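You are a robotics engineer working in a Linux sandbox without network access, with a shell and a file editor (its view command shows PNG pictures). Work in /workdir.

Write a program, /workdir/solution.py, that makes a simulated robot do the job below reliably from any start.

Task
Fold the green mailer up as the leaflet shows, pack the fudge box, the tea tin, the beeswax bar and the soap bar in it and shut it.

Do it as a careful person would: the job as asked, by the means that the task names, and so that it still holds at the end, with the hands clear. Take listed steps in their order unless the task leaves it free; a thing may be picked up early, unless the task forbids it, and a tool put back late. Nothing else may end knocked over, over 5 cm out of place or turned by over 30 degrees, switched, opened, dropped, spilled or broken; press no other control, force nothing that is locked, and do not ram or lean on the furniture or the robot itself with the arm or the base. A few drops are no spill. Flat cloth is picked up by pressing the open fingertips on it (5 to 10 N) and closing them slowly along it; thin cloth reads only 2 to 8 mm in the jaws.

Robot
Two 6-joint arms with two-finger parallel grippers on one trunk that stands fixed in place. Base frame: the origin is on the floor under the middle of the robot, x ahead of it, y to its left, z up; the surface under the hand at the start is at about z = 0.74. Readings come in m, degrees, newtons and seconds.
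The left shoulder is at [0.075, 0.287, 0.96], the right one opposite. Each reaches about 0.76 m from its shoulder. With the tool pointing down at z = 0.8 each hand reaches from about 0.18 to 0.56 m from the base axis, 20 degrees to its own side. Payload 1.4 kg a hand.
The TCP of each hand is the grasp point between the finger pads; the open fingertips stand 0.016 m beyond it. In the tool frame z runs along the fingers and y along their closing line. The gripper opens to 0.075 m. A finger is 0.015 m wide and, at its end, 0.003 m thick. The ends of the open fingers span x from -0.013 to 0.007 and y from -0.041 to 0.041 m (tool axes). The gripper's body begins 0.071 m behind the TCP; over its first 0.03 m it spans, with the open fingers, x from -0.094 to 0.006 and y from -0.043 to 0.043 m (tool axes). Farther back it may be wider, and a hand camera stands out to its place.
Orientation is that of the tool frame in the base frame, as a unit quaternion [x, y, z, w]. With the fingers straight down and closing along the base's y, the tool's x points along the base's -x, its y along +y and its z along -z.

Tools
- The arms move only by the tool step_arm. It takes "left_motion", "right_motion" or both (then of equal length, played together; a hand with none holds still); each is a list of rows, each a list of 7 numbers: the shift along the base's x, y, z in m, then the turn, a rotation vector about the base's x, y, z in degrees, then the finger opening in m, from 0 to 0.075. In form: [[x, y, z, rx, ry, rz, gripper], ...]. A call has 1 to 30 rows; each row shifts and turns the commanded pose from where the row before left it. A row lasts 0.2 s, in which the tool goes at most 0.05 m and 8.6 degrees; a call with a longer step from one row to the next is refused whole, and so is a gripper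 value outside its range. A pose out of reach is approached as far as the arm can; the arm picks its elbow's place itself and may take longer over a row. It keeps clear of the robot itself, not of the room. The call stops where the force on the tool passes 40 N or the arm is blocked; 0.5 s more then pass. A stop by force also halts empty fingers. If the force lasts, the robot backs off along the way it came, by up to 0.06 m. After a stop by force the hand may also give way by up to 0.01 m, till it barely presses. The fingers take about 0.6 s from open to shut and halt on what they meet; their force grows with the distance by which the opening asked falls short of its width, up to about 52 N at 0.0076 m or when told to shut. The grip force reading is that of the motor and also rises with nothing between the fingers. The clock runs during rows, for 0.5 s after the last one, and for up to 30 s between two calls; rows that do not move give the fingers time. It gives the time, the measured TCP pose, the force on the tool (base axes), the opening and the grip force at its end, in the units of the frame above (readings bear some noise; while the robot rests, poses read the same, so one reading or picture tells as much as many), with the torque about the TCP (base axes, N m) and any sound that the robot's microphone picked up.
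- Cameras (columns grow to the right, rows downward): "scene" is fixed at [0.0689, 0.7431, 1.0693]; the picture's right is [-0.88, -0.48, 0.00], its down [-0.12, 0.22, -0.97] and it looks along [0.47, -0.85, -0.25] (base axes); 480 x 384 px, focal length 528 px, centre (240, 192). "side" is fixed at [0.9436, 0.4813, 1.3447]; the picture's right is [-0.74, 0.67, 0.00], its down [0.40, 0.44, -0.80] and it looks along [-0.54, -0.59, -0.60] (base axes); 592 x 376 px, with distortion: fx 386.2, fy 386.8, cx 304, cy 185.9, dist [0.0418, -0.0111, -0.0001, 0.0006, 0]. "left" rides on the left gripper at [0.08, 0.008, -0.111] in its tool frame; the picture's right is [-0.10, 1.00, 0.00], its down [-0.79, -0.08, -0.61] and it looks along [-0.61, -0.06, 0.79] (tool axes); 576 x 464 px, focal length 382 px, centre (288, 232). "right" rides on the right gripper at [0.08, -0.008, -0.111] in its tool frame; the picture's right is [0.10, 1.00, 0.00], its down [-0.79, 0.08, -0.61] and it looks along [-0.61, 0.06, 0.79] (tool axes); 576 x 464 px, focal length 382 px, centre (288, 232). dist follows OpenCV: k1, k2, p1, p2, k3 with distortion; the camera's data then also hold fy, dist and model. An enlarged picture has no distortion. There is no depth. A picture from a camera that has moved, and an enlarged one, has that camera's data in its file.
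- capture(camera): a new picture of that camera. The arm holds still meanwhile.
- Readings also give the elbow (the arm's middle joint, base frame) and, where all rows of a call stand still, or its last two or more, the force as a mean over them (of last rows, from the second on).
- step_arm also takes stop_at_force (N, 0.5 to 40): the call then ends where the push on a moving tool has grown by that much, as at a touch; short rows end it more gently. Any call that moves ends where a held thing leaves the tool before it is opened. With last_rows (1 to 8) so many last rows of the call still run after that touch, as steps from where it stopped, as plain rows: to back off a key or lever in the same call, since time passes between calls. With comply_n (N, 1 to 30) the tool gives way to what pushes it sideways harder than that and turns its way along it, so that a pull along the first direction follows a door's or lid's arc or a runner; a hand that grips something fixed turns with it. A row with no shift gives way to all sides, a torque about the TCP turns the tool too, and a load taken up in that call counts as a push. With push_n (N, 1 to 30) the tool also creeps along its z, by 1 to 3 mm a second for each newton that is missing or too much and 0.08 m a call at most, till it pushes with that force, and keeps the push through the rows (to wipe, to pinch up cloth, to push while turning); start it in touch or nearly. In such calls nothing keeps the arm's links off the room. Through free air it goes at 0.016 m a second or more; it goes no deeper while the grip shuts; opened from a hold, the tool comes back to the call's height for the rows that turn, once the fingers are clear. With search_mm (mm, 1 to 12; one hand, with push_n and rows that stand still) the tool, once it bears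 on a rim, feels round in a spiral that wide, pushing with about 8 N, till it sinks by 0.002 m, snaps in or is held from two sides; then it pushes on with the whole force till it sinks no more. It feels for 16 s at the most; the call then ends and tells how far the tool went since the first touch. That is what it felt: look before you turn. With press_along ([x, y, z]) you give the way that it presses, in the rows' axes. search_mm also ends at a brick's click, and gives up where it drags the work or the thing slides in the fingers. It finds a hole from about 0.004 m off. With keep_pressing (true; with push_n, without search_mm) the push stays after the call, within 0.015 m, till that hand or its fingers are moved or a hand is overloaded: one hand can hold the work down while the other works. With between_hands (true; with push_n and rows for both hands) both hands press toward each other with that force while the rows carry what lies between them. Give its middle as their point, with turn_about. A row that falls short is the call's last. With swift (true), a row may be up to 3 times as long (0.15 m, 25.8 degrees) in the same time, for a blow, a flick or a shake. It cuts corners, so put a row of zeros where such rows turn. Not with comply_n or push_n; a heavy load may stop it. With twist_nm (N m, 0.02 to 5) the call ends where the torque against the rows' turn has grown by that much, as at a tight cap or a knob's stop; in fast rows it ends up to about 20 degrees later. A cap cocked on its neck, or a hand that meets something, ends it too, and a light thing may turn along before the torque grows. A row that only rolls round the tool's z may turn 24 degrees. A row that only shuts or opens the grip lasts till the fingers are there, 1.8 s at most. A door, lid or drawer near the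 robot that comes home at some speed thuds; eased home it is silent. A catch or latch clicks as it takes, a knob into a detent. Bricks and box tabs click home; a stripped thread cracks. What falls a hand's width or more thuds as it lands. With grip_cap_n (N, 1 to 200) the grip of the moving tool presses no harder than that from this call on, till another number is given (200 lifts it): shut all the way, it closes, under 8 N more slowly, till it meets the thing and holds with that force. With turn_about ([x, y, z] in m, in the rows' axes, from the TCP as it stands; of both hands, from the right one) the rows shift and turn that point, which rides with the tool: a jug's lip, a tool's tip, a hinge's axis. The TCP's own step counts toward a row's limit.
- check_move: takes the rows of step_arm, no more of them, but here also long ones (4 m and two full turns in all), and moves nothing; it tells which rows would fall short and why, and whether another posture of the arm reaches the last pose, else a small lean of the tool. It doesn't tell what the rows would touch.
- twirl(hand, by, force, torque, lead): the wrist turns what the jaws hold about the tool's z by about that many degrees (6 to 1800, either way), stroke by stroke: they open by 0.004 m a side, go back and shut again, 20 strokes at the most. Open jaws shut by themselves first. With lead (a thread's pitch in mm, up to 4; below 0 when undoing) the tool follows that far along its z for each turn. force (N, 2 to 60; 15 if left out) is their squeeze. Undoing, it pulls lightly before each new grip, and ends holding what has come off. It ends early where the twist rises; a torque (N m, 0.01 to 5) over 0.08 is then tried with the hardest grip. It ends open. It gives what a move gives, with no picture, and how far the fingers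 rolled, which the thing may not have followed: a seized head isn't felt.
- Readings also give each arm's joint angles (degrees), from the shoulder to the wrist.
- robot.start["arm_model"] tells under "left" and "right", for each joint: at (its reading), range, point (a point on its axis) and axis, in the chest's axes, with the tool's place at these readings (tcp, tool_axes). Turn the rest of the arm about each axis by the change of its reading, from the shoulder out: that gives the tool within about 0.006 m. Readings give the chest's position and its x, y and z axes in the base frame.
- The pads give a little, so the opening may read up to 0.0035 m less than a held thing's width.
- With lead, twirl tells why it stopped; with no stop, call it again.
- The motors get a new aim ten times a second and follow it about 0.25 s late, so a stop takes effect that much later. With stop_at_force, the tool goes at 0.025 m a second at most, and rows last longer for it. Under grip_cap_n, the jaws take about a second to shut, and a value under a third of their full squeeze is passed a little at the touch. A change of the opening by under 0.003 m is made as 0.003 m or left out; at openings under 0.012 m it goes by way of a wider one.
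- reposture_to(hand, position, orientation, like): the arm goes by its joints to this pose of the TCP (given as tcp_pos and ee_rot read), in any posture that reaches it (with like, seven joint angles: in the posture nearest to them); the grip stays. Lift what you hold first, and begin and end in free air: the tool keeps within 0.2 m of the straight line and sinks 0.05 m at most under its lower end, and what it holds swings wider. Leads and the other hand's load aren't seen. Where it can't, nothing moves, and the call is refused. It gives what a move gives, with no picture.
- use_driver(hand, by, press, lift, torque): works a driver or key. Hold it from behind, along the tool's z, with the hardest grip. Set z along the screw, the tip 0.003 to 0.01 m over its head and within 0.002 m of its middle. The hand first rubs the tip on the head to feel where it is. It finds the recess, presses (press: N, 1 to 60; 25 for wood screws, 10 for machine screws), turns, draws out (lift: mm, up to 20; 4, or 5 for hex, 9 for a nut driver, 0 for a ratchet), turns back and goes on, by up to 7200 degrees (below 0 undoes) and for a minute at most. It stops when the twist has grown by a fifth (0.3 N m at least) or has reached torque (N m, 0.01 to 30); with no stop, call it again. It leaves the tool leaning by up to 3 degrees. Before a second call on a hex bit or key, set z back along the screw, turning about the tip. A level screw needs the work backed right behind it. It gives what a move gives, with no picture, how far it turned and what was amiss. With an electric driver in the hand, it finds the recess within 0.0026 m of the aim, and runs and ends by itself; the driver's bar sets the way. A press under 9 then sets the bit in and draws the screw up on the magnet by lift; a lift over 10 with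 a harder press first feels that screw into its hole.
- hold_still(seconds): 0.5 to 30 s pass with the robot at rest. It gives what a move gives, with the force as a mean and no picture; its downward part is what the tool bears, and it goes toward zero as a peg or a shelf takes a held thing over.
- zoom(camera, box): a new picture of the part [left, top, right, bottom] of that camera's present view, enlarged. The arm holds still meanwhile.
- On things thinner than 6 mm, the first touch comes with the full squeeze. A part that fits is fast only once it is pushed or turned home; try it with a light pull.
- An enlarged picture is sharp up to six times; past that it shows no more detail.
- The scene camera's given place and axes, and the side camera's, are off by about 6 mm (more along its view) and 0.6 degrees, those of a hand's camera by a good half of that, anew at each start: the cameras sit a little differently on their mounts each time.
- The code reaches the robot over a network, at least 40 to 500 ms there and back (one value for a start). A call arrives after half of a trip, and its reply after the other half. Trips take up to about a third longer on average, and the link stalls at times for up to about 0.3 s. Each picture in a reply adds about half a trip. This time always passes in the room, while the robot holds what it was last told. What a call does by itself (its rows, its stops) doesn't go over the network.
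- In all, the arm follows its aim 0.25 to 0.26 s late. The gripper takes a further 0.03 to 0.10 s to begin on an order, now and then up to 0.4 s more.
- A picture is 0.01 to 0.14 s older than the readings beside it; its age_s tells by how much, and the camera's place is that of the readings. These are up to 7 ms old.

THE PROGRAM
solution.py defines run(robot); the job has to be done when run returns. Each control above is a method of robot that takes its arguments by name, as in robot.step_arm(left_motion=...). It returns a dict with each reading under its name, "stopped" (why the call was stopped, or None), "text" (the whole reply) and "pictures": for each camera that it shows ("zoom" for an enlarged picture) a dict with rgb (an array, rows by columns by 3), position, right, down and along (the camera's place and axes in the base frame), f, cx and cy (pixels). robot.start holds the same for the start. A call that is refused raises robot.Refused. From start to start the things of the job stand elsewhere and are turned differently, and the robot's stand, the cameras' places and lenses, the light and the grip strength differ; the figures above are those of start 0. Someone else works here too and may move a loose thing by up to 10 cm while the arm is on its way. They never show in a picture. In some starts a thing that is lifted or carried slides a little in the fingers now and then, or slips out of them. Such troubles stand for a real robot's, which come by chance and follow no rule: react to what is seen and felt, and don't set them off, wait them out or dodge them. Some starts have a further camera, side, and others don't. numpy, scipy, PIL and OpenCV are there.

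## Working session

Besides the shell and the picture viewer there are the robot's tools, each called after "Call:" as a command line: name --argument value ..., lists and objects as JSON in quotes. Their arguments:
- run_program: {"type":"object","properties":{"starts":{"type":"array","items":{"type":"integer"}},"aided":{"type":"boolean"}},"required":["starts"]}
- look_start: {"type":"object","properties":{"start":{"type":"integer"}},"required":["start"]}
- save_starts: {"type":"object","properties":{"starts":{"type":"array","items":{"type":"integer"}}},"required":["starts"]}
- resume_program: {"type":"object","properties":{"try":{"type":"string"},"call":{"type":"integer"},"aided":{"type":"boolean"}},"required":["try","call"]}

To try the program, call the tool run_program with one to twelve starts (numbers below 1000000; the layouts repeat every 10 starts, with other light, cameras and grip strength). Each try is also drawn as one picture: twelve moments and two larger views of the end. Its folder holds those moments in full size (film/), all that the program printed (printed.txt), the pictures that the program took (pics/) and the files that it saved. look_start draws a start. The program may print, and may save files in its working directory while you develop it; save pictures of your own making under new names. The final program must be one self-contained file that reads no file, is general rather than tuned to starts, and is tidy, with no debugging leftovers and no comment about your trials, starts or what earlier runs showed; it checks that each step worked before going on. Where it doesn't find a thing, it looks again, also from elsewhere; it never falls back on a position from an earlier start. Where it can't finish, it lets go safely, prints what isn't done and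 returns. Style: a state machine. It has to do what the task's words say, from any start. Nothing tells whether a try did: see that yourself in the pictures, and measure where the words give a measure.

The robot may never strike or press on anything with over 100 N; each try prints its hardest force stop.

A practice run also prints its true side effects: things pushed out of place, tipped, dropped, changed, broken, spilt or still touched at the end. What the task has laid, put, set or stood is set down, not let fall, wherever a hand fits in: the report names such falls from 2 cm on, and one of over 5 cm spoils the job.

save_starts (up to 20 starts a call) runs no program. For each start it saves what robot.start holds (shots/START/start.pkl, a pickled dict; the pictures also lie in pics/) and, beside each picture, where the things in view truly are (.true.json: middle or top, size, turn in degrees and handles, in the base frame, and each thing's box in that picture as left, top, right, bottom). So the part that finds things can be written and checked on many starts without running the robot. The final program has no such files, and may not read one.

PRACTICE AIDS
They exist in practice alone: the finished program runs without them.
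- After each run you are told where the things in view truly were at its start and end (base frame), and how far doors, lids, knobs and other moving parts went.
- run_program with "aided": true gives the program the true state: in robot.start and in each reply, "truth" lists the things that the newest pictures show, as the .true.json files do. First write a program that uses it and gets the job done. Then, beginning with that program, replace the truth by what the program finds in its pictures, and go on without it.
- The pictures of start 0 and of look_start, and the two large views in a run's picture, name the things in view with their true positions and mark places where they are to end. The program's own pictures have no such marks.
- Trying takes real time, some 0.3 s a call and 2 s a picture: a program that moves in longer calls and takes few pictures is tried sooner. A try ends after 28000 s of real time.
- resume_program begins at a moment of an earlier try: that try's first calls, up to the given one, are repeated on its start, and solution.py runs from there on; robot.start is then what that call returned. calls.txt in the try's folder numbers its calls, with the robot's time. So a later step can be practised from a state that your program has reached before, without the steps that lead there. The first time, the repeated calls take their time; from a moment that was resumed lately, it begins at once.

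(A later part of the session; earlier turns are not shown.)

Call:
resume_program --try "020_start0" --call 107 --aided true

```text
start 0: the program ran to its end; ended at 297 s after 50 calls; force stops 0; side effects: gift mailer is still touched; picture: runs/024_start0/film.png
truly, at the start (base frame, m): green mailer middle [0.453, 0.0, 0.741], turned -147.0 degrees; fudge box middle [0.4, 0.282, 0.749], turned -10.0 degrees; green mailer inside top [0.455, -0.003, 0.743], turned -147.0 degrees; tea tin middle [0.587, 0.245, 0.749], turned 179.0 degrees; beeswax bar middle [0.386, -0.454, 0.748], turned -100.0 degrees; soap bar middle [0.293, -0.324, 0.749], turned 179.0 degrees; green mailer right back ear middle [0.393, -0.154, 0.741], turned to 0.0 degrees (shut 90.0, open 0.0); green mailer right lid wing middle [0.459, -0.23, 0.741], turned to 0.0 degrees (shut 90.0, open 0.0); green mailer right inner wall middle [0.278, -0.114, 0.741], turned to 0.0 degrees (shut 90.0, open 0.0); green mailer right wall top middle [0.306, -0.095, 0.741], turned to 0.0 degrees (shut 90.0, open 0.0); green mailer right front ear middle [0.287, 0.007, 0.741], turned to -0.0 degrees (shut 90.0, open 0.0); green mailer right outer wall middle [0.335, -0.076, 0.741], turned to 0.0 degrees (shut 90.0, open 0.0); green mailer front wall middle [0.399, 0.082, 0.741], turned to 0.0 degrees (shut 90.0, open 0.0); green mailer back wall middle [0.506, -0.082, 0.741], turned to -0.0 degrees (shut 90.0, open 0.0); green mailer lid middle [0.559, -0.162, 0.741], turned to 0.0 degrees (shut 90.0, open 0.0); green mailer tuck flap middle [0.61, -0.24, 0.741], turned to -0.0 degrees (shut 90.0, open 0.0)
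truly, at the end (base frame, m): green mailer middle [0.403, -0.023, 0.741], turned -83.0 degrees; fudge box middle [0.4, 0.282, 0.749], turned -10.0 degrees; green mailer inside top [0.407, -0.023, 0.743], turned -83.0 degrees; tea tin middle [0.587, 0.245, 0.749], turned 179.0 degrees; beeswax bar middle [0.386, -0.454, 0.748], turned -100.0 degrees; soap bar middle [0.289, -0.339, 0.749], turned 159.0 degrees; green mailer left outer wall middle [0.385, 0.115, 0.742], turned to 0.1 degrees (shut 90.0, open 0.0); green mailer right front ear middle [0.324, -0.169, 0.742], turned to 0.0 degrees (shut 90.0, open 0.0); green mailer front wall middle [0.306, -0.036, 0.742], turned to 0.1 degrees (shut 90.0, open 0.0); green mailer back wall middle [0.5, -0.011, 0.741], turned to -0.0 degrees (shut 90.0, open 0.0); green mailer left wall top middle [0.381, 0.15, 0.742], turned to -0.0 degrees (shut 90.0, open 0.0); green mailer left front ear middle [0.29, 0.098, 0.742], turned to 0.1 degrees (shut 90.0, open 0.0); green mailer right outer wall middle [0.421, -0.162, 0.742], turned to 0.0 degrees (shut 90.0, open 0.0); green mailer left back ear middle [0.482, 0.122, 0.742], turned to 0.0 degrees (shut 90.0, open 0.0); green mailer right wall top middle [0.425, -0.197, 0.742], turned to -0.0 degrees (shut 90.0, open 0.0); green mailer left inner wall middle [0.377, 0.184, 0.742], turned to 0.0 degrees (shut 90.0, open 0.0)
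truly, parts that move: green mailer right back ear turns from 90 (shut) to 0 (open) degrees: 0 at the start, 0 to 1.4 on the way, 1.4 at the end; green mailer right lid wing turns from 90 (shut) to 0 (open) degrees: 0 at the start, 0 to 0 on the way, 0 at the end; green mailer right inner wall turns from 90 (shut) to 0 (open) degrees: 0 at the start, 0 to 0 on the way, 0 at the end; green mailer right wall top turns from 90 (shut) to 0 (open) degrees: 0 at the start, 0 to 0 on the way, -0 at the end; green mailer right front ear turns from 90 (shut) to 0 (open) degrees: -0 at the start, -0 to -0 on the way, 0 at the end; green mailer right outer wall turns from 90 (shut) to 0 (open) degrees: 0 at the start, 0 to 0 on the way, 0 at the end; green mailer front wall turns from 90 (shut) to 0 (open) degrees: 0 at the start, 0 to 9.6 on the way, 0.1 at the end; green mailer back wall turns from 90 (shut) to 0 (open) degrees: -0 at the start, -0 to -0 on the way, -0 at the end
```

```bash
cd /workdir/runs; cat 024*/log.txt
```

```text
0 12 7 0.03 off [ 1.2 -1.6  2.9]
[113]  r at [  92.4 -103.8    8. ] miss [ 0.7  0.3 -0.2] [-0.1  0.   0.1] gap 50.4 F [-1.5 -2.9  0.4] [0.383, -0.028, 0.741] -91.0 tilt 0 {}
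[114]  r at [ 73.5 -69.   34.6] miss [-18.2  35.6  16.6] [ 8.2  2.7 -0.6] gap 50.0 F [-0.2  0.8 -2.2] [0.384, -0.028, 0.741] -91.0 tilt 0 {'front': 1}
0 12 7 0.1 off [1.9 0.5 3. ]
[120]  r at [  90.3 -103.2    7.7] miss [ 0.7  0.2 -0.5] [-0.4 -0.3  0.2] gap 50.4 F [-0.5 -3.2  2.9] [0.384, -0.028, 0.741] -91.0 tilt 0 {'front': 1}
[121]  r at [ 72.4 -73.3  31.2] miss [-15.4  32.1  13.1] [ 7.4  2.8 -0.4] gap 50.0 F [-0.1 -0.6 -2.9] [0.385, -0.028, 0.741] -90.0 tilt 0 {}
0 5 7 0.06 off [ 2.  -0.9  2.2]
[127]  r at [  91.4 -102.4    4.1] miss [ 0.5  0.5 -0.2] [0.1 0.2 0.1] gap 50.4 F [-2.1 -2.2  2.9] [0.385, -0.028, 0.741] -90.0 tilt 0 {}
[128]  r at [ 71.9 -63.8  30.8] miss [-18.3  42.1  16.5] [ 9.4  2.5 -0.1] gap 50.0 F [-1.6 -0.8 -0.6] [0.387, -0.027, 0.741] -89.0 tilt 0 {'front': 1}
0 20 7 0.06 off [-4.9 -2.6  2.4]
[133]  r at [  91.5 -106.    12.5] miss [-1.2  5.2  1.5] [ 0.6  0.3 -0.1] gap 50.4 F [-1.5 -2.1  1.5] [0.387, -0.027, 0.741] -89.0 tilt 0 {'front': 1}
[134]  r at [  91.7 -104.5   22.3] miss [-0.9  6.2  1.4] [ 1.2  0.  -0.1] gap 50.4 F [ 0.3 -3.8 -5.6] [0.387, -0.027, 0.741] -89.0 tilt 0 {'front': 10}
[135]  r at [  94.4 -116.4   12.2] miss [1.8 0.9 1.3] [ 0.1 -0.5 -0.1] gap 50.0 F [-1.9  2.2 -1.3] [0.387, -0.027, 0.741] -89.0 tilt 0 {}
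0 12 12 0.06 off [-0.6 -1.9  2.1]
[142]  r at [  91.5 -103.7    9.4] miss [ 2.6 10.5  2.1] [ 1.8 -0.7 -0.1] gap 50.6 F [-0.4 -5.4  1.3] [0.392, -0.026, 0.741] -87.0 tilt 0 {'front': 1}
[143]  r at [ 63.3 -53.6  42.2] miss [-24.4  65.7  25. ] [13.8  3.7 -1.1] gap 50.0 F [-3.2  0.7 -2.7] [0.396, -0.025, 0.741] -86.0 tilt 0 {}
15 12 12 0.1 off [-6.3 -3.6  1.9]
[148]  r at [  86.1 -102.7   12.2] miss [ 2.2 17.6  3.6] [ 3.8 -0.8 -1. ] gap 50.6 F [-1.4 -5.6 -3.2] [0.401, -0.024, 0.741] -84.0 tilt 0 {}
[149]  r at [ 58.  -37.8  66.3] miss [-24.6  85.6  47.8] [18.5  4.2 -2.4] gap 50.0 F [0.  0.4 1.1] [0.403, -0.023, 0.741] -83.0 tilt 0 {'front': 1}
0 28 7 0.06 off [-5.6 -2.4  3.3]
[155]  r at [  88.3 -107.8   16.1] miss [-3.5  5.7  1.1] [0.9 0.9 0.1] gap 50.2 F [-0.2 -0.9 -0.5] [0.403, -0.023, 0.741] -83.0 tilt 0 {}
[156]  r at [ 75.9 -81.   46.7] miss [-15.9  32.   21.8] [ 8.   2.5 -0.9] gap 50.0 F [-0.4 -0.5 -3.4] [0.403, -0.023, 0.741] -83.0 tilt 0 {}
```

```bash
cd /workdir/dev; ls -la; cat build.sh; cat a_math.py b_arm.py
```

```text
total 108
drwxr-xr-x 3 agent agent 4096 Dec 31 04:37 .
drwxr-xr-x 7 agent agent 4096 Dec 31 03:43 ..
-rw-r--r-- 1 agent agent 2510 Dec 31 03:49 a_math.py
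-rw-r--r-- 1 agent agent 7396 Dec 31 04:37 b_arm.py
-rw-r--r-- 1 agent agent   63 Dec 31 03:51 build.sh
-rw-r--r-- 1 agent agent 7037 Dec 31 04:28 c_mailer.py
-rw-r--r-- 1 agent agent 8694 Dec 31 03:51 d_vision.py
-rw-r--r-- 1 agent agent 2024 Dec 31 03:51 e2.py
-rw-r--r-- 1 agent agent 1586 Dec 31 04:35 e4.py
-rw-r--r-- 1 agent agent  982 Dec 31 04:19 e5.py
-rw-r--r-- 1 agent agent 1142 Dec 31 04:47 e6.py
-rw-r--r-- 1 agent agent 1279 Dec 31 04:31 e7.py
-rw-r--r-- 1 agent agent 6803 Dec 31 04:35 e_rig.py
-rw-r--r-- 1 agent agent 4308 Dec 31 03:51 f_calib.py
-rw-r--r-- 1 agent agent 5625 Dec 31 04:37 g_place.py
-rw-r--r-- 1 agent agent  161 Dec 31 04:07 lib.py
drwxr-xr-x 2 agent agent 4096 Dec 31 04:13 old
-rw-r--r-- 1 agent agent 3089 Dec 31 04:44 x_tmp.py
-rw-r--r-- 1 agent agent 2986 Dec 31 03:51 z_dev.py
-rw-r--r-- 1 agent agent 2855 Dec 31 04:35 zz_check.py
cd /workdir/dev; cat [a-y]_*.py z_dev.py "$@" > ../solution.py
import cv2
import numpy as np
from scipy.optimize import least_squares
from scipy.spatial import cKDTree
from scipy.spatial.transform import Rotation

# ---------------------------------------------------------------- geometry

X, Y, Z = np.eye(3)
MM = 0.001


def vec(*values):
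    return np.array(values, float)


def unit(v):
    return v / np.linalg.norm(v)


def rot(v):
    """Rotation matrix of a rotation vector in radians."""
    return cv2.Rodrigues(np.asarray(v, float))[0]


def turn(axis, degrees):
    return rot(np.asarray(axis, float) * np.radians(degrees))


def rotvec(matrix):
    return Rotation.from_matrix(matrix).as_rotvec()


def orthonormal(matrix):
    u, _, vt = np.linalg.svd(matrix)
    return u @ vt


def wrap(degrees):
    return (degrees + 180) % 360 - 180


def polar(degrees):
    return vec(np.cos(np.radians(degrees)), np.sin(np.radians(degrees)), 0)


def azimuth(v):
    return np.degrees(np.arctan2(v[1], v[0]))


def aim(heading, lean=0.0, bank=0.0):
    """Tool axes with the fingers' sloping edge toward `heading`.

    The fingers point down, then forward by `lean` and to the left by `bank` (degrees).
    """
    return turn(Z, heading) @ turn(X, bank) @ turn(Y, -lean) @ np.diag([-1.0, 1.0, -1.0])


class Frame:
    """A rigid placement: an origin and axes (the columns of a matrix)."""

    def __init__(self, origin=(0, 0, 0), axes=np.eye(3)):
        self.origin, self.axes = np.array(origin, float), axes

    def __matmul__(self, other):
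        if isinstance(other, Frame):
            return Frame(self @ other.origin, self.axes @ other.axes)
        return np.asarray(other) @ self.axes.T + self.origin

    def inverse(self):
        return Frame(-self.origin @ self.axes, self.axes.T)

    def shifted(self, by):
        return Frame(self.origin + by, self.axes)

    def nudged(self, step):
        """Shifted by step[:3] and turned about its origin by the rotation vector step[3:]."""
        return Frame(self.origin + step[:3], rot(step[3:]) @ self.axes)

    def minus(self, other):
        """The step that nudges `other` into this frame."""
        return np.r_[self.origin - other.origin, rotvec(self.axes @ other.axes.T)]

    def blend(self, other, share):
        return self.nudged(share * other.minus(self))

    @property
    def yaw(self):
        return azimuth(self.axes[:, 0])


def swing(point, axis, degrees):
    """The motion that turns about a line."""
    axes = turn(axis, degrees)
    return Frame(point - axes @ point, axes)


# ---------------------------------------------------------------- the arms

SIDE = {"left": 1, "right": -1}
JOINTS = [0, 1, 3, 4, 5, 6]
TIP = Frame((0, 0, 0.016))
OPEN, SHUT = 0.075, 0.0
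STIFFNESS = vec(80, 80, 80, 10, 10, 10)           # N m per radian, joint by joint
DRAG = np.radians([0.2, 0.8, 0.55, 0.33, 0.38, 0.48])  # how far a joint trails its command
LINK_MASS = (1.2, 0.9, 0.6, 0.8)

# The arm's error terms and their spreads: joint zeros, sag, backlash, base and camera mount.
ZERO, SAG, LASH, BASE, MOUNT = (slice(6 * k, 6 * k + 6) for k in range(5))
ERROR_SPREAD = np.r_[np.radians([0.7, 0.7, 0.7, 3, 3, 3]), np.radians([0.01, 0.06, 0.1, 0.4, 0.3, 0.01]),
                     np.radians([0.1] * 6), [0.015] * 3, np.radians([0.8] * 3),
                     [0.003] * 3, np.radians([0.4] * 3)]


def finger_hulls(gap):
    """Convex pieces of the fingers and their rail, in the fingertip frame."""
    sections = [(0.0, -0.006, 0.003), (-0.018, -0.022, 0.007), (-0.046, -0.05, 0.014),
                (-0.066, -0.094, 0.023), (-0.088, -0.094, 0.023)]
    hulls = [[(x, side * (gap / 2 + y), z) for z, back, thick in pair for x in (0.006, back) for y in (0, thick)]
             for side in (1, -1) for pair in zip(sections, sections[1:])]
    hulls.append([(x, y, z) for x in (0.008, -0.096) for y in (-0.05, 0.05) for z in (-0.074, -0.106)])
    return np.array(hulls)


class Arm:
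    """One arm: its kinematics as read, and the errors that lie between reading and truth."""

    def __init__(self, name, start):
        model, chest = start["arm_model"][name], vec(*start["chest position"])
        self.name, self.side = name, SIDE[name]
        self.at = np.radians(model["at"])[JOINTS]
        self.range = np.radians(model["range"])[JOINTS]
        self.points = np.array(model["point"])[JOINTS] + chest
        self.axes = np.array([unit(a) for a in np.array(model["axis"])[JOINTS]])
        self.rest = Frame(model["tcp"] + chest, orthonormal(np.array(model["tool_axes"]).T)) @ TIP
        self.error = np.zeros(30)
        self.read(start)
        self.mount = self.reading.inverse() @ camera_frame(start["pictures"][name])
        self.lose_track()
        self.sense, self.trim, self.drag = np.zeros(6), np.zeros(6), DRAG.copy()
        self.doubt = np.tile(np.diag(np.radians([0.4, 0.2]) ** 2), (6, 1, 1))
        self.grip = self.gap

    def lose_track(self):
        """Take the readings for the command, which is not known exactly."""
        self.sent, self.command, self.wanted = self.reading, self.q.copy(), self.q.copy()
        self.force, self.lost = np.zeros(3), True

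    def read(self, reply):
        name = self.name
        self.reading = Frame(reply[name + "_tcp_pos"], Rotation.from_quat(reply[name + "_ee_rot"]).as_matrix()) @ TIP
        self.q = self.solve(self.reading, np.radians(reply[name + "_joint angles"])[JOINTS])[0]
        self.gap = reply[name + "_finger_gap"]

    def chain(self, q):
        """The fingertip frame, and each joint's point and axis, at joint angles q."""
        axes, shift = np.eye(3), np.zeros(3)
        points, lines = np.empty((6, 3)), np.empty((6, 3))
        for j, (line, point, angle) in enumerate(zip(self.axes, self.points, q - self.at)):
            points[j], lines[j] = axes @ point + shift, axes @ line
            axes = axes @ rot(line * angle)
            shift = points[j] - axes @ point
        return Frame(shift, axes) @ self.rest, points, lines

    def jacobian(self, q):
        tip, points, lines = self.chain(q)
        return tip, np.vstack([np.cross(lines, tip.origin - points).T, lines.T])

    def solve(self, goal, q):
        """Joint angles for a fingertip frame, and by how much they miss it (m)."""
        weight = vec(1, 1, 1, 0.2, 0.2, 0.2)
        for _ in range(40):
            tip, jacobian = self.jacobian(q)
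            miss, jacobian = goal.minus(tip) * weight, jacobian * weight[:, None]
            if miss @ miss < 1e-10:
                break
            step = np.linalg.solve(jacobian.T @ jacobian + 1e-5 * np.eye(6), jacobian.T @ miss)
            q = np.clip(q + step * min(1, 0.4 / (np.abs(step).max() + 1e-9)), *self.range.T)
        return q, np.linalg.norm(miss)

    def gravity(self, q):
        tip, points, lines = self.chain(q)
        centres = [points[1:3].mean(0), points[2:4].mean(0), points[4], tip @ vec(-0.044, 0, -0.116)]
        weights = 9.8 * np.array(LINK_MASS)[:, None] * (np.arange(6) <= np.array([[1], [2], [3], [5]]))
        arms = np.array(centres)[:, None] - points
        return (weights * (arms[..., 0] * lines[:, 1] - arms[..., 1] * lines[:, 0])).sum(0)

    def footing(self, error):
        axes = rot(error[BASE][3:])
        return Frame(self.points[0] - axes @ self.points[0] + error[BASE][:3], axes)

    def true_tip(self, q, lag, error, torque=None):
        torque = self.gravity(q) if torque is None else torque
        bent = q + error[ZERO] + error[SAG] * torque + error[LASH] * np.tanh(lag / 0.002)
        return self.footing(error) @ self.chain(bent)[0]

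    def true_mount(self, error):
        return self.mount.nudged(error[MOUNT])

    @property
    def tip(self):
        """Where the fingertips truly are."""
        return self.true_tip(self.q, self.command - self.q, self.error)

    @property
    def goal(self):
        """Where the fingertips are meant to be."""
        return self.true_tip(self.wanted, np.zeros(6), self.error)

    def angles_for(self, goal, near=None):
        """The joint readings that put the fingertips truly at `goal`, and the miss (m)."""
        near = self.wanted if near is None else near
        q, miss = self.solve(self.footing(self.error).inverse() @ goal, near + self.error[ZERO])
        q = q - self.error[ZERO] - self.error[SAG] * self.gravity(q)
        return q, miss + 0.2 * np.abs(q - np.clip(q, *self.range.T)).max()

    def learn(self):
        """In free air: revise each joint's offset and drag from where it has come to rest."""
        short = self.wanted - self.q
        for j, sense in enumerate(self.sense):
            doubt, cause = self.doubt[j] + np.diag(np.radians([0.1, 0.05]) ** 2), vec(1, sense)
            gain = doubt @ cause / (cause @ doubt @ cause + np.radians(0.12) ** 2)
            self.doubt[j] = doubt - np.outer(gain, cause @ doubt)
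            self.trim[j], self.drag[j] = (self.trim[j], self.drag[j]) + gain * np.clip(short[j], -0.015, 0.015)
        self.drag = np.clip(self.drag, 0.3 * DRAG, 2 * DRAG)
        self.sense = np.where(np.abs(short) > 0.001, np.sign(short), self.sense)

    def outreach(self, frame):
        """The frame, tilted away from the shoulder as far as the arm needs to reach it in comfort."""
        axis = np.cross(unit((frame.origin - self.points[0]) * vec(1, 1, 0)), Z)
        tilted = [Frame(frame.origin, turn(axis, tilt) @ frame.axes) for tilt in range(0, 52, 3)]
        return max(tilted, key=lambda option: min(self.slack(option), 8))

    def slack(self, goal):
        """The least distance of a joint from its end at `goal` (degrees); negative if out of reach."""
        reach = goal.origin - self.points[0]
        seed = np.radians([-self.side * azimuth(reach), 40, 80, 50, 90, 0])
        q, miss = self.angles_for(goal, seed)
        if miss > 0.0005:
            return -50 - 1000 * miss
        return np.degrees(min(np.abs(q[:, None] - self.range).min(), q[2] - np.radians(50)))
```

```bash
cd /workdir/dev; cat c_mailer.py e_rig.py
```

```text
# ---------------------------------------------------------------- the mailer
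# Its frame: the origin under the middle of the floor, x to its right side, y toward the lid.

TABLE = 0.74
CARD = 2.9 * MM
FRONT_Y, BACK_Y, SIDE_X, EAR_X, WALL = -0.0665, 0.0665, 0.1083, 0.105, 0.0632
LID_Y, TUCK_Y, WING_X = 0.1297, 0.259, 0.0972


def mirrored(half):
    return half + [(-x, y) for x, y in half[::-1] if x]


def panel_table():
    """Each panel's name, parent, a point of its crease, the way it extends, and its outline (mm)."""
    panels = [
        ("floor", None, (0, 0), (0, 1), mirrored([(108.3, -66.5), (108.3, 66.5)])),
        ("front", "floor", (0, -66.5), (0, -1), mirrored(
            [(0, -118.5), (4, -119.3), (7.8, -121.7), (10.2, -125.3), (11, -129.5), (105.3, -129.5), (105.3, -66.5)])),
        ("back", "floor", (0, 66.5), (0, 1), mirrored([(105.3, 66.5), (105.3, 129.7)])),
        ("lid", "back", (0, 129.7), (0, 1), mirrored([(97.2, 129.7), (97.2, 259.3)])),
        ("tuck", "lid", (0, 259.3), (0, 1), mirrored(
            [(92, 259.3), (92, 296), (90.5, 303.5), (86, 310), (79.5, 314.3), (72, 315.8)]))]
    ear = [(105.3, 69.5), (163.5, 69.5), (166.5, 72.5), (166.5, 112), (143, 124.5), (105.3, 126.8)]
    wing = [(97.2, 131.4), (104, 132.5), (112, 136.5), (120, 142.3), (128, 150.5), (135, 159.5),
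            (150.3, 187), (150.3, 234), (97.2, 252.8)]
    for hand, s in SIDE.items():
        for name, parent, crease, outline in (
                ("front ear", "front", 105.3, [(x, -y) for x, y in ear]),
                ("back ear", "back", 105.3, ear),
                ("outer", "floor", 108.3, [(108.3, -68), (171.4, -68), (171.4, 68), (108.3, 68)]),
                ("top", hand + " outer", 171.4, [(171.4, -64.5), (177.8, -64.2), (177.8, 64.2), (171.4, 64.5)]),
                ("inner", hand + " top", 177.8, [(177.8, -64.2), (238.5, -61), (238.5, 61), (177.8, 64.2)]),
                ("wing", "lid", 97.2, wing)):
            panels.append((f"{hand} {name}", parent, (-s * crease, 0), (-s, 0), [(-s * x, y) for x, y in outline]))
    return panels


class Pattern:
    """The die-cut shape: which panel lies where, and points along all edges."""
    CELL, CORNER, SPACING = 0.25 * MM, vec(-0.26, -0.15), 2 * MM

    def __init__(self):
        table = panel_table()
        self.names = [row[0] for row in table]
        self.parent = [self.names.index(row[1]) if row[1] else -1 for row in table]
        self.crease = np.array([(x * MM, y * MM, CARD / 2) for _, _, (x, y), _, _ in table])
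        self.axis = np.array([np.cross(vec(*row[3], 0), Z) for row in table])
        self.outlines = [np.array(row[4]) * MM for row in table]
        self.moves_with = np.eye(len(table), dtype=bool)
        for k, parent in enumerate(self.parent[1:], 1):
            self.moves_with[k] |= self.moves_with[parent]
        slots = [np.array([(99.3, 20.8), (104, 20.8), (104, 48.3), (99.3, 48.3)]) * [a * MM, b * MM]
                 for a in (1, -1) for b in (1, -1)]
        loops = [(k, loop, k) for k, loop in enumerate(self.outlines)] + [(0, loop, -1) for loop in slots]
        self.map = np.zeros((1920, 2080), np.uint8)
        for _, loop, fill in loops:
            corners = np.int32(np.round(((loop - self.CORNER) / self.CELL - 0.5) * 16))
            cv2.fillPoly(self.map, [corners], fill + 1, shift=4)
        rows = []
        for k, loop, fill in loops:
            following = np.roll(loop, -1, 0)
            winding = np.sign(np.sum(loop[:, 0] * following[:, 1] - loop[:, 1] * following[:, 0]))
            for a, b in zip(loop, following):
                count = int(np.ceil(np.linalg.norm(b - a) / self.SPACING))
                out = unit(vec(b[1] - a[1], a[0] - b[0])) * (winding if fill >= 0 else -winding)
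                rows += [(*(a + (b - a) * (i + 0.5) / count), *out, k) for i in range(count)]
        rows = np.array(rows)
        self.edge, self.outward, self.owner = rows[:, :2], rows[:, 2:4], rows[:, 4].astype(int)
        self.neighbour = self.panel_at(self.edge + 0.6 * MM * self.outward)
        self.tree = cKDTree(self.edge[::4])

    def distance(self, xy):
        """How far points lie beside the flat blank."""
        return np.where(self.panel_at(xy) < 0, self.tree.query(xy, distance_upper_bound=0.2)[0], 0)

    def panel_at(self, xy):
        """The panel's index at points of the flat blank, -1 beside it."""
        cell = np.clip((xy - self.CORNER) / self.CELL, 0, vec(2079, 1919)).astype(int)
        return self.map[cell[..., 1], cell[..., 0]].astype(int) - 1


PATTERN = Pattern()


class Mailer:
    """The mailer's place and the angles of its creases (degrees; 90 is folded)."""

    def __init__(self, frame, angles=None):
        self.frame = frame
        self.angles = dict.fromkeys(PATTERN.names, 0.0) | (angles or {})

    def bent(self, angles):
        return Mailer(self.frame, self.angles | angles)

    def panels(self):
        """For each panel, the motion that takes its flat place to its place in the room."""
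        frames = [self.frame]
        for k, name in enumerate(PATTERN.names[1:], 1):
            frames.append(frames[PATTERN.parent[k]] @ swing(PATTERN.crease[k], PATTERN.axis[k], self.angles[name]))
        return frames

    def panel(self, name):
        return self.panels()[PATTERN.names.index(name)]

    def flap(self, name, angle=None):
        """A flap's frame, at its own angle or another: x along its crease, y out across it, z off its inner face."""
        k = PATTERN.names.index(name)
        lying = Frame(PATTERN.crease[k], np.c_[PATTERN.axis[k], np.cross(Z, PATTERN.axis[k]), Z])
        return self.bent({} if angle is None else {name: angle}).panel(name) @ lying

    def visible_edges(self, eye):
        """Edge points of the faces seen from `eye`: places, outward directions, tangents and panels."""
        frames = self.panels()
        origins, axes = np.array([f.origin for f in frames]), np.array([f.axes for f in frames])
        eyes = np.einsum("kji,kj->ki", axes, eye - origins)
        facing = eyes[:, 2] > CARD / 2
        keep = (PATTERN.neighbour < 0) | (facing[PATTERN.neighbour] != facing[PATTERN.owner])
        owner, outward = PATTERN.owner[keep], PATTERN.outward[keep]
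        local = np.c_[PATTERN.edge[keep], CARD * facing[owner]]
        points = np.einsum("nij,nj->ni", axes[owner], local) + origins[owner]
        sight = points - eye
        seen = np.abs((sight * axes[owner, :, 2]).sum(1)) > 0.1 * np.linalg.norm(sight, axis=1)
        for k in range(len(frames)):
            rays = sight @ axes[k]
            share = (CARD / 2 - eyes[k, 2]) / np.where(np.abs(rays[:, 2]) < 1e-9, 1e-9, rays[:, 2])
            hit = PATTERN.panel_at(eyes[k, :2] + share[:, None] * rays[:, :2]) == k
            seen &= ~(hit & (share > 0) & (share < 0.998) & (owner != k))
        plane = axes[owner[seen], :, :2]
        return (points[seen], np.einsum("nij,nj->ni", plane, outward[seen]),
                np.einsum("nij,nj->ni", plane, outward[seen][:, ::-1] * [-1, 1]), owner[seen])


# ---------------------------------------------------------------- the robot

class Trouble(Exception):
    """A step did not work."""


class Stop:
    """A point on a hand's way: the fingertips' frame, their opening, and the force they should exert."""

    def __init__(self, frame, grip=None, force=(0, 0, 0)):
        self.frame, self.grip, self.force = frame, grip, vec(*force)


class Rig:
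    """Moves the arms by their true fingertip frames, and takes pictures with corrected cameras."""

    def __init__(self, robot):
        self.robot = robot
        self.arms = {name: Arm(name, robot.start) for name in SIDE}
        self.left, self.right = self.arms.values()
        self.fixed = {name: {k: v for k, v in picture.items() if k != "rgb"} | {"size": picture["rgb"].shape[1::-1]}
                      for name, picture in robot.start["pictures"].items() if name not in SIDE}
        self.corrections = {name: np.zeros(6) for name in self.fixed}
        self.sounds = []

    def absorb(self, reply):
        self.reply = reply
        for arm in self.arms.values():
            arm.read(reply)

    def row(self, arm):
        """The rows that take the arm's command to what is wanted now."""
        jacobian = arm.jacobian(arm.wanted)[1]
        command = arm.wanted + arm.trim + arm.drag * arm.sense + jacobian[:3].T @ arm.force / STIFFNESS
        arm.command = np.clip(command, arm.range[:, 0] + 0.005, arm.range[:, 1] - 0.005)
        frame = arm.chain(arm.command)[0]
        step = (frame @ TIP.inverse()).minus(arm.sent @ TIP.inverse())
        arm.sent = frame
        return np.r_[step[:3], np.degrees(step[3:]), arm.grip]

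    def send(self, rows, **options):
        """Play rows (for each hand a list of equal length), splitting steps that are too long."""
        played = {name: [] for name in rows}
        for steps in zip(*rows.values()):
            parts = int(max(max(np.linalg.norm(s[:3]) / 0.048, np.linalg.norm(s[3:6]) / 8.4) for s in steps)) + 1
            for name, step in zip(rows, steps):
                played[name] += [[*map(float, step[:6] / parts), float(step[6])]] * parts
        for i in range(0, len(next(iter(played.values()))), 30):
            reply = self.robot.step_arm(**{name + "_motion": r[i:i + 30] for name, r in played.items()}, **options)
            self.absorb(reply)
            if reply["stopped"] or "out of reach" in reply["text"]:
                for name in rows:
                    self.arms[name].lose_track()
                raise Trouble(f"the arm stopped short: {reply['stopped'] or 'out of reach'}")

    def move(self, ways, speed=0.15, rest=1, **options):
        """Take each arm through its stops; the arms pass their stops together. `speed` is in m/s."""
        ways = {arm: way if isinstance(way, list) else [way] for arm, way in ways.items()}
        plans = {arm: [] for arm in ways}
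        lasts = {arm: Stop(arm.goal, arm.grip, arm.force) for arm in ways}
        for stops in zip(*ways.values()):
            count = 1
            for last, stop in zip(lasts.values(), stops):
                step = stop.frame.minus(last.frame)
                length = max(np.linalg.norm(step[:3]), 0.2 * np.linalg.norm(step[3:]), 0.003 * np.linalg.norm(stop.force - last.force))
                count = max(count, int(np.ceil(length / (0.2 * speed) - 0.05)))
            for arm, stop in zip(ways, stops):
                last, plan = lasts[arm], plans[arm]
                grip = last.grip if stop.grip is None else stop.grip
                for share in np.arange(1, count + 1) / count:
                    q, miss = arm.angles_for(last.frame.blend(stop.frame, share), plan[-1][0] if plan else None)
                    if miss > 0.004 and share == 1:
                        raise Trouble(f"the {arm.name} hand cannot reach {stop.frame.origin.round(3)}")
                    plan.append((q, grip, last.force + share * (stop.force - last.force)))
                lasts[arm] = Stop(stop.frame, grip, stop.force)
        rows = {}
        for arm, plan in plans.items():
            rows[arm.name] = []
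            for q, arm.grip, arm.force in plan + plan[-1:] * rest:
                arm.sense = np.clip(arm.sense + (q - arm.wanted) / 0.004, -1, 1)
                arm.wanted = q
                rows[arm.name].append(self.row(arm))
        self.send(rows, **options)

    def resume(self, arm):
        """In free air: give the arm its place outright, so that later steps start from a known command."""
        arm.sent, arm.lost = arm.chain(arm.wanted)[0], False
        tcp = arm.sent @ TIP.inverse()
        self.absorb(self.robot.reposture_to(
            hand=arm.name, position=tcp.origin.tolist(), orientation=Rotation.from_matrix(tcp.axes).as_quat().tolist(),
            like=np.degrees(np.insert(arm.wanted, 2, 0)).tolist()))

    def settle(self, *arms, within=0.001):
        """In free air: correct the commands till the fingertips are where they are wanted."""
        for _ in range(4):
            rows = {}
            for arm in arms:
                miss = arm.tip.minus(arm.goal)
                if np.linalg.norm(miss[:3]) > within or np.linalg.norm(miss[3:]) > 15 * within:
                    arm.learn()
                    rows[arm.name] = [self.row(arm), self.row(arm)]
            if not rows:
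                return
            self.send(rows)

    def grip(self, arm, opening, **options):
        arm.grip = opening
        self.send({arm.name: [self.row(arm)] * 1}, **options)

    def look(self, arm):
        """A view from the arm's own camera; it notes the joints, for learning the arm's errors."""
        picture = self.robot.capture(camera=arm.name)["pictures"][arm.name]
        arm.q = arm.solve(camera_frame(picture) @ arm.mount.inverse(), arm.q)[0]
        view = View(picture, arm.tip @ arm.true_mount(arm.error), (0.0015, np.radians(0.3)))
        view.q, view.lag, view.gap = arm.q.copy(), arm.command - arm.q, arm.gap
        view.hide(arm.tip @ finger_hulls(arm.gap), 16)
        return view

    def watch(self, name, points=None):
        """A view from a fixed camera, enlarged to hold `points`."""
        camera = self.fixed[name]
        frame = camera_frame(camera).nudged(self.corrections[name])
        box = np.r_[0, 0, camera["size"]]
        if points is not None:
            local = frame.inverse() @ points
            pixels = local[:, :2] / np.maximum(local[:, 2:], 0.05) * camera["f"] + [camera["cx"], camera["cy"]]
            low, high = np.maximum(pixels.min(0) - 8, 0), np.minimum(pixels.max(0) + 8, camera["size"])
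            if (high - low > 20).all():
                box = np.r_[low, high]
        picture = self.robot.zoom(camera=name, box=[int(b) for b in box])["pictures"]["zoom"]
        return View(picture, frame, (0.001, np.radians(0.1)))
```

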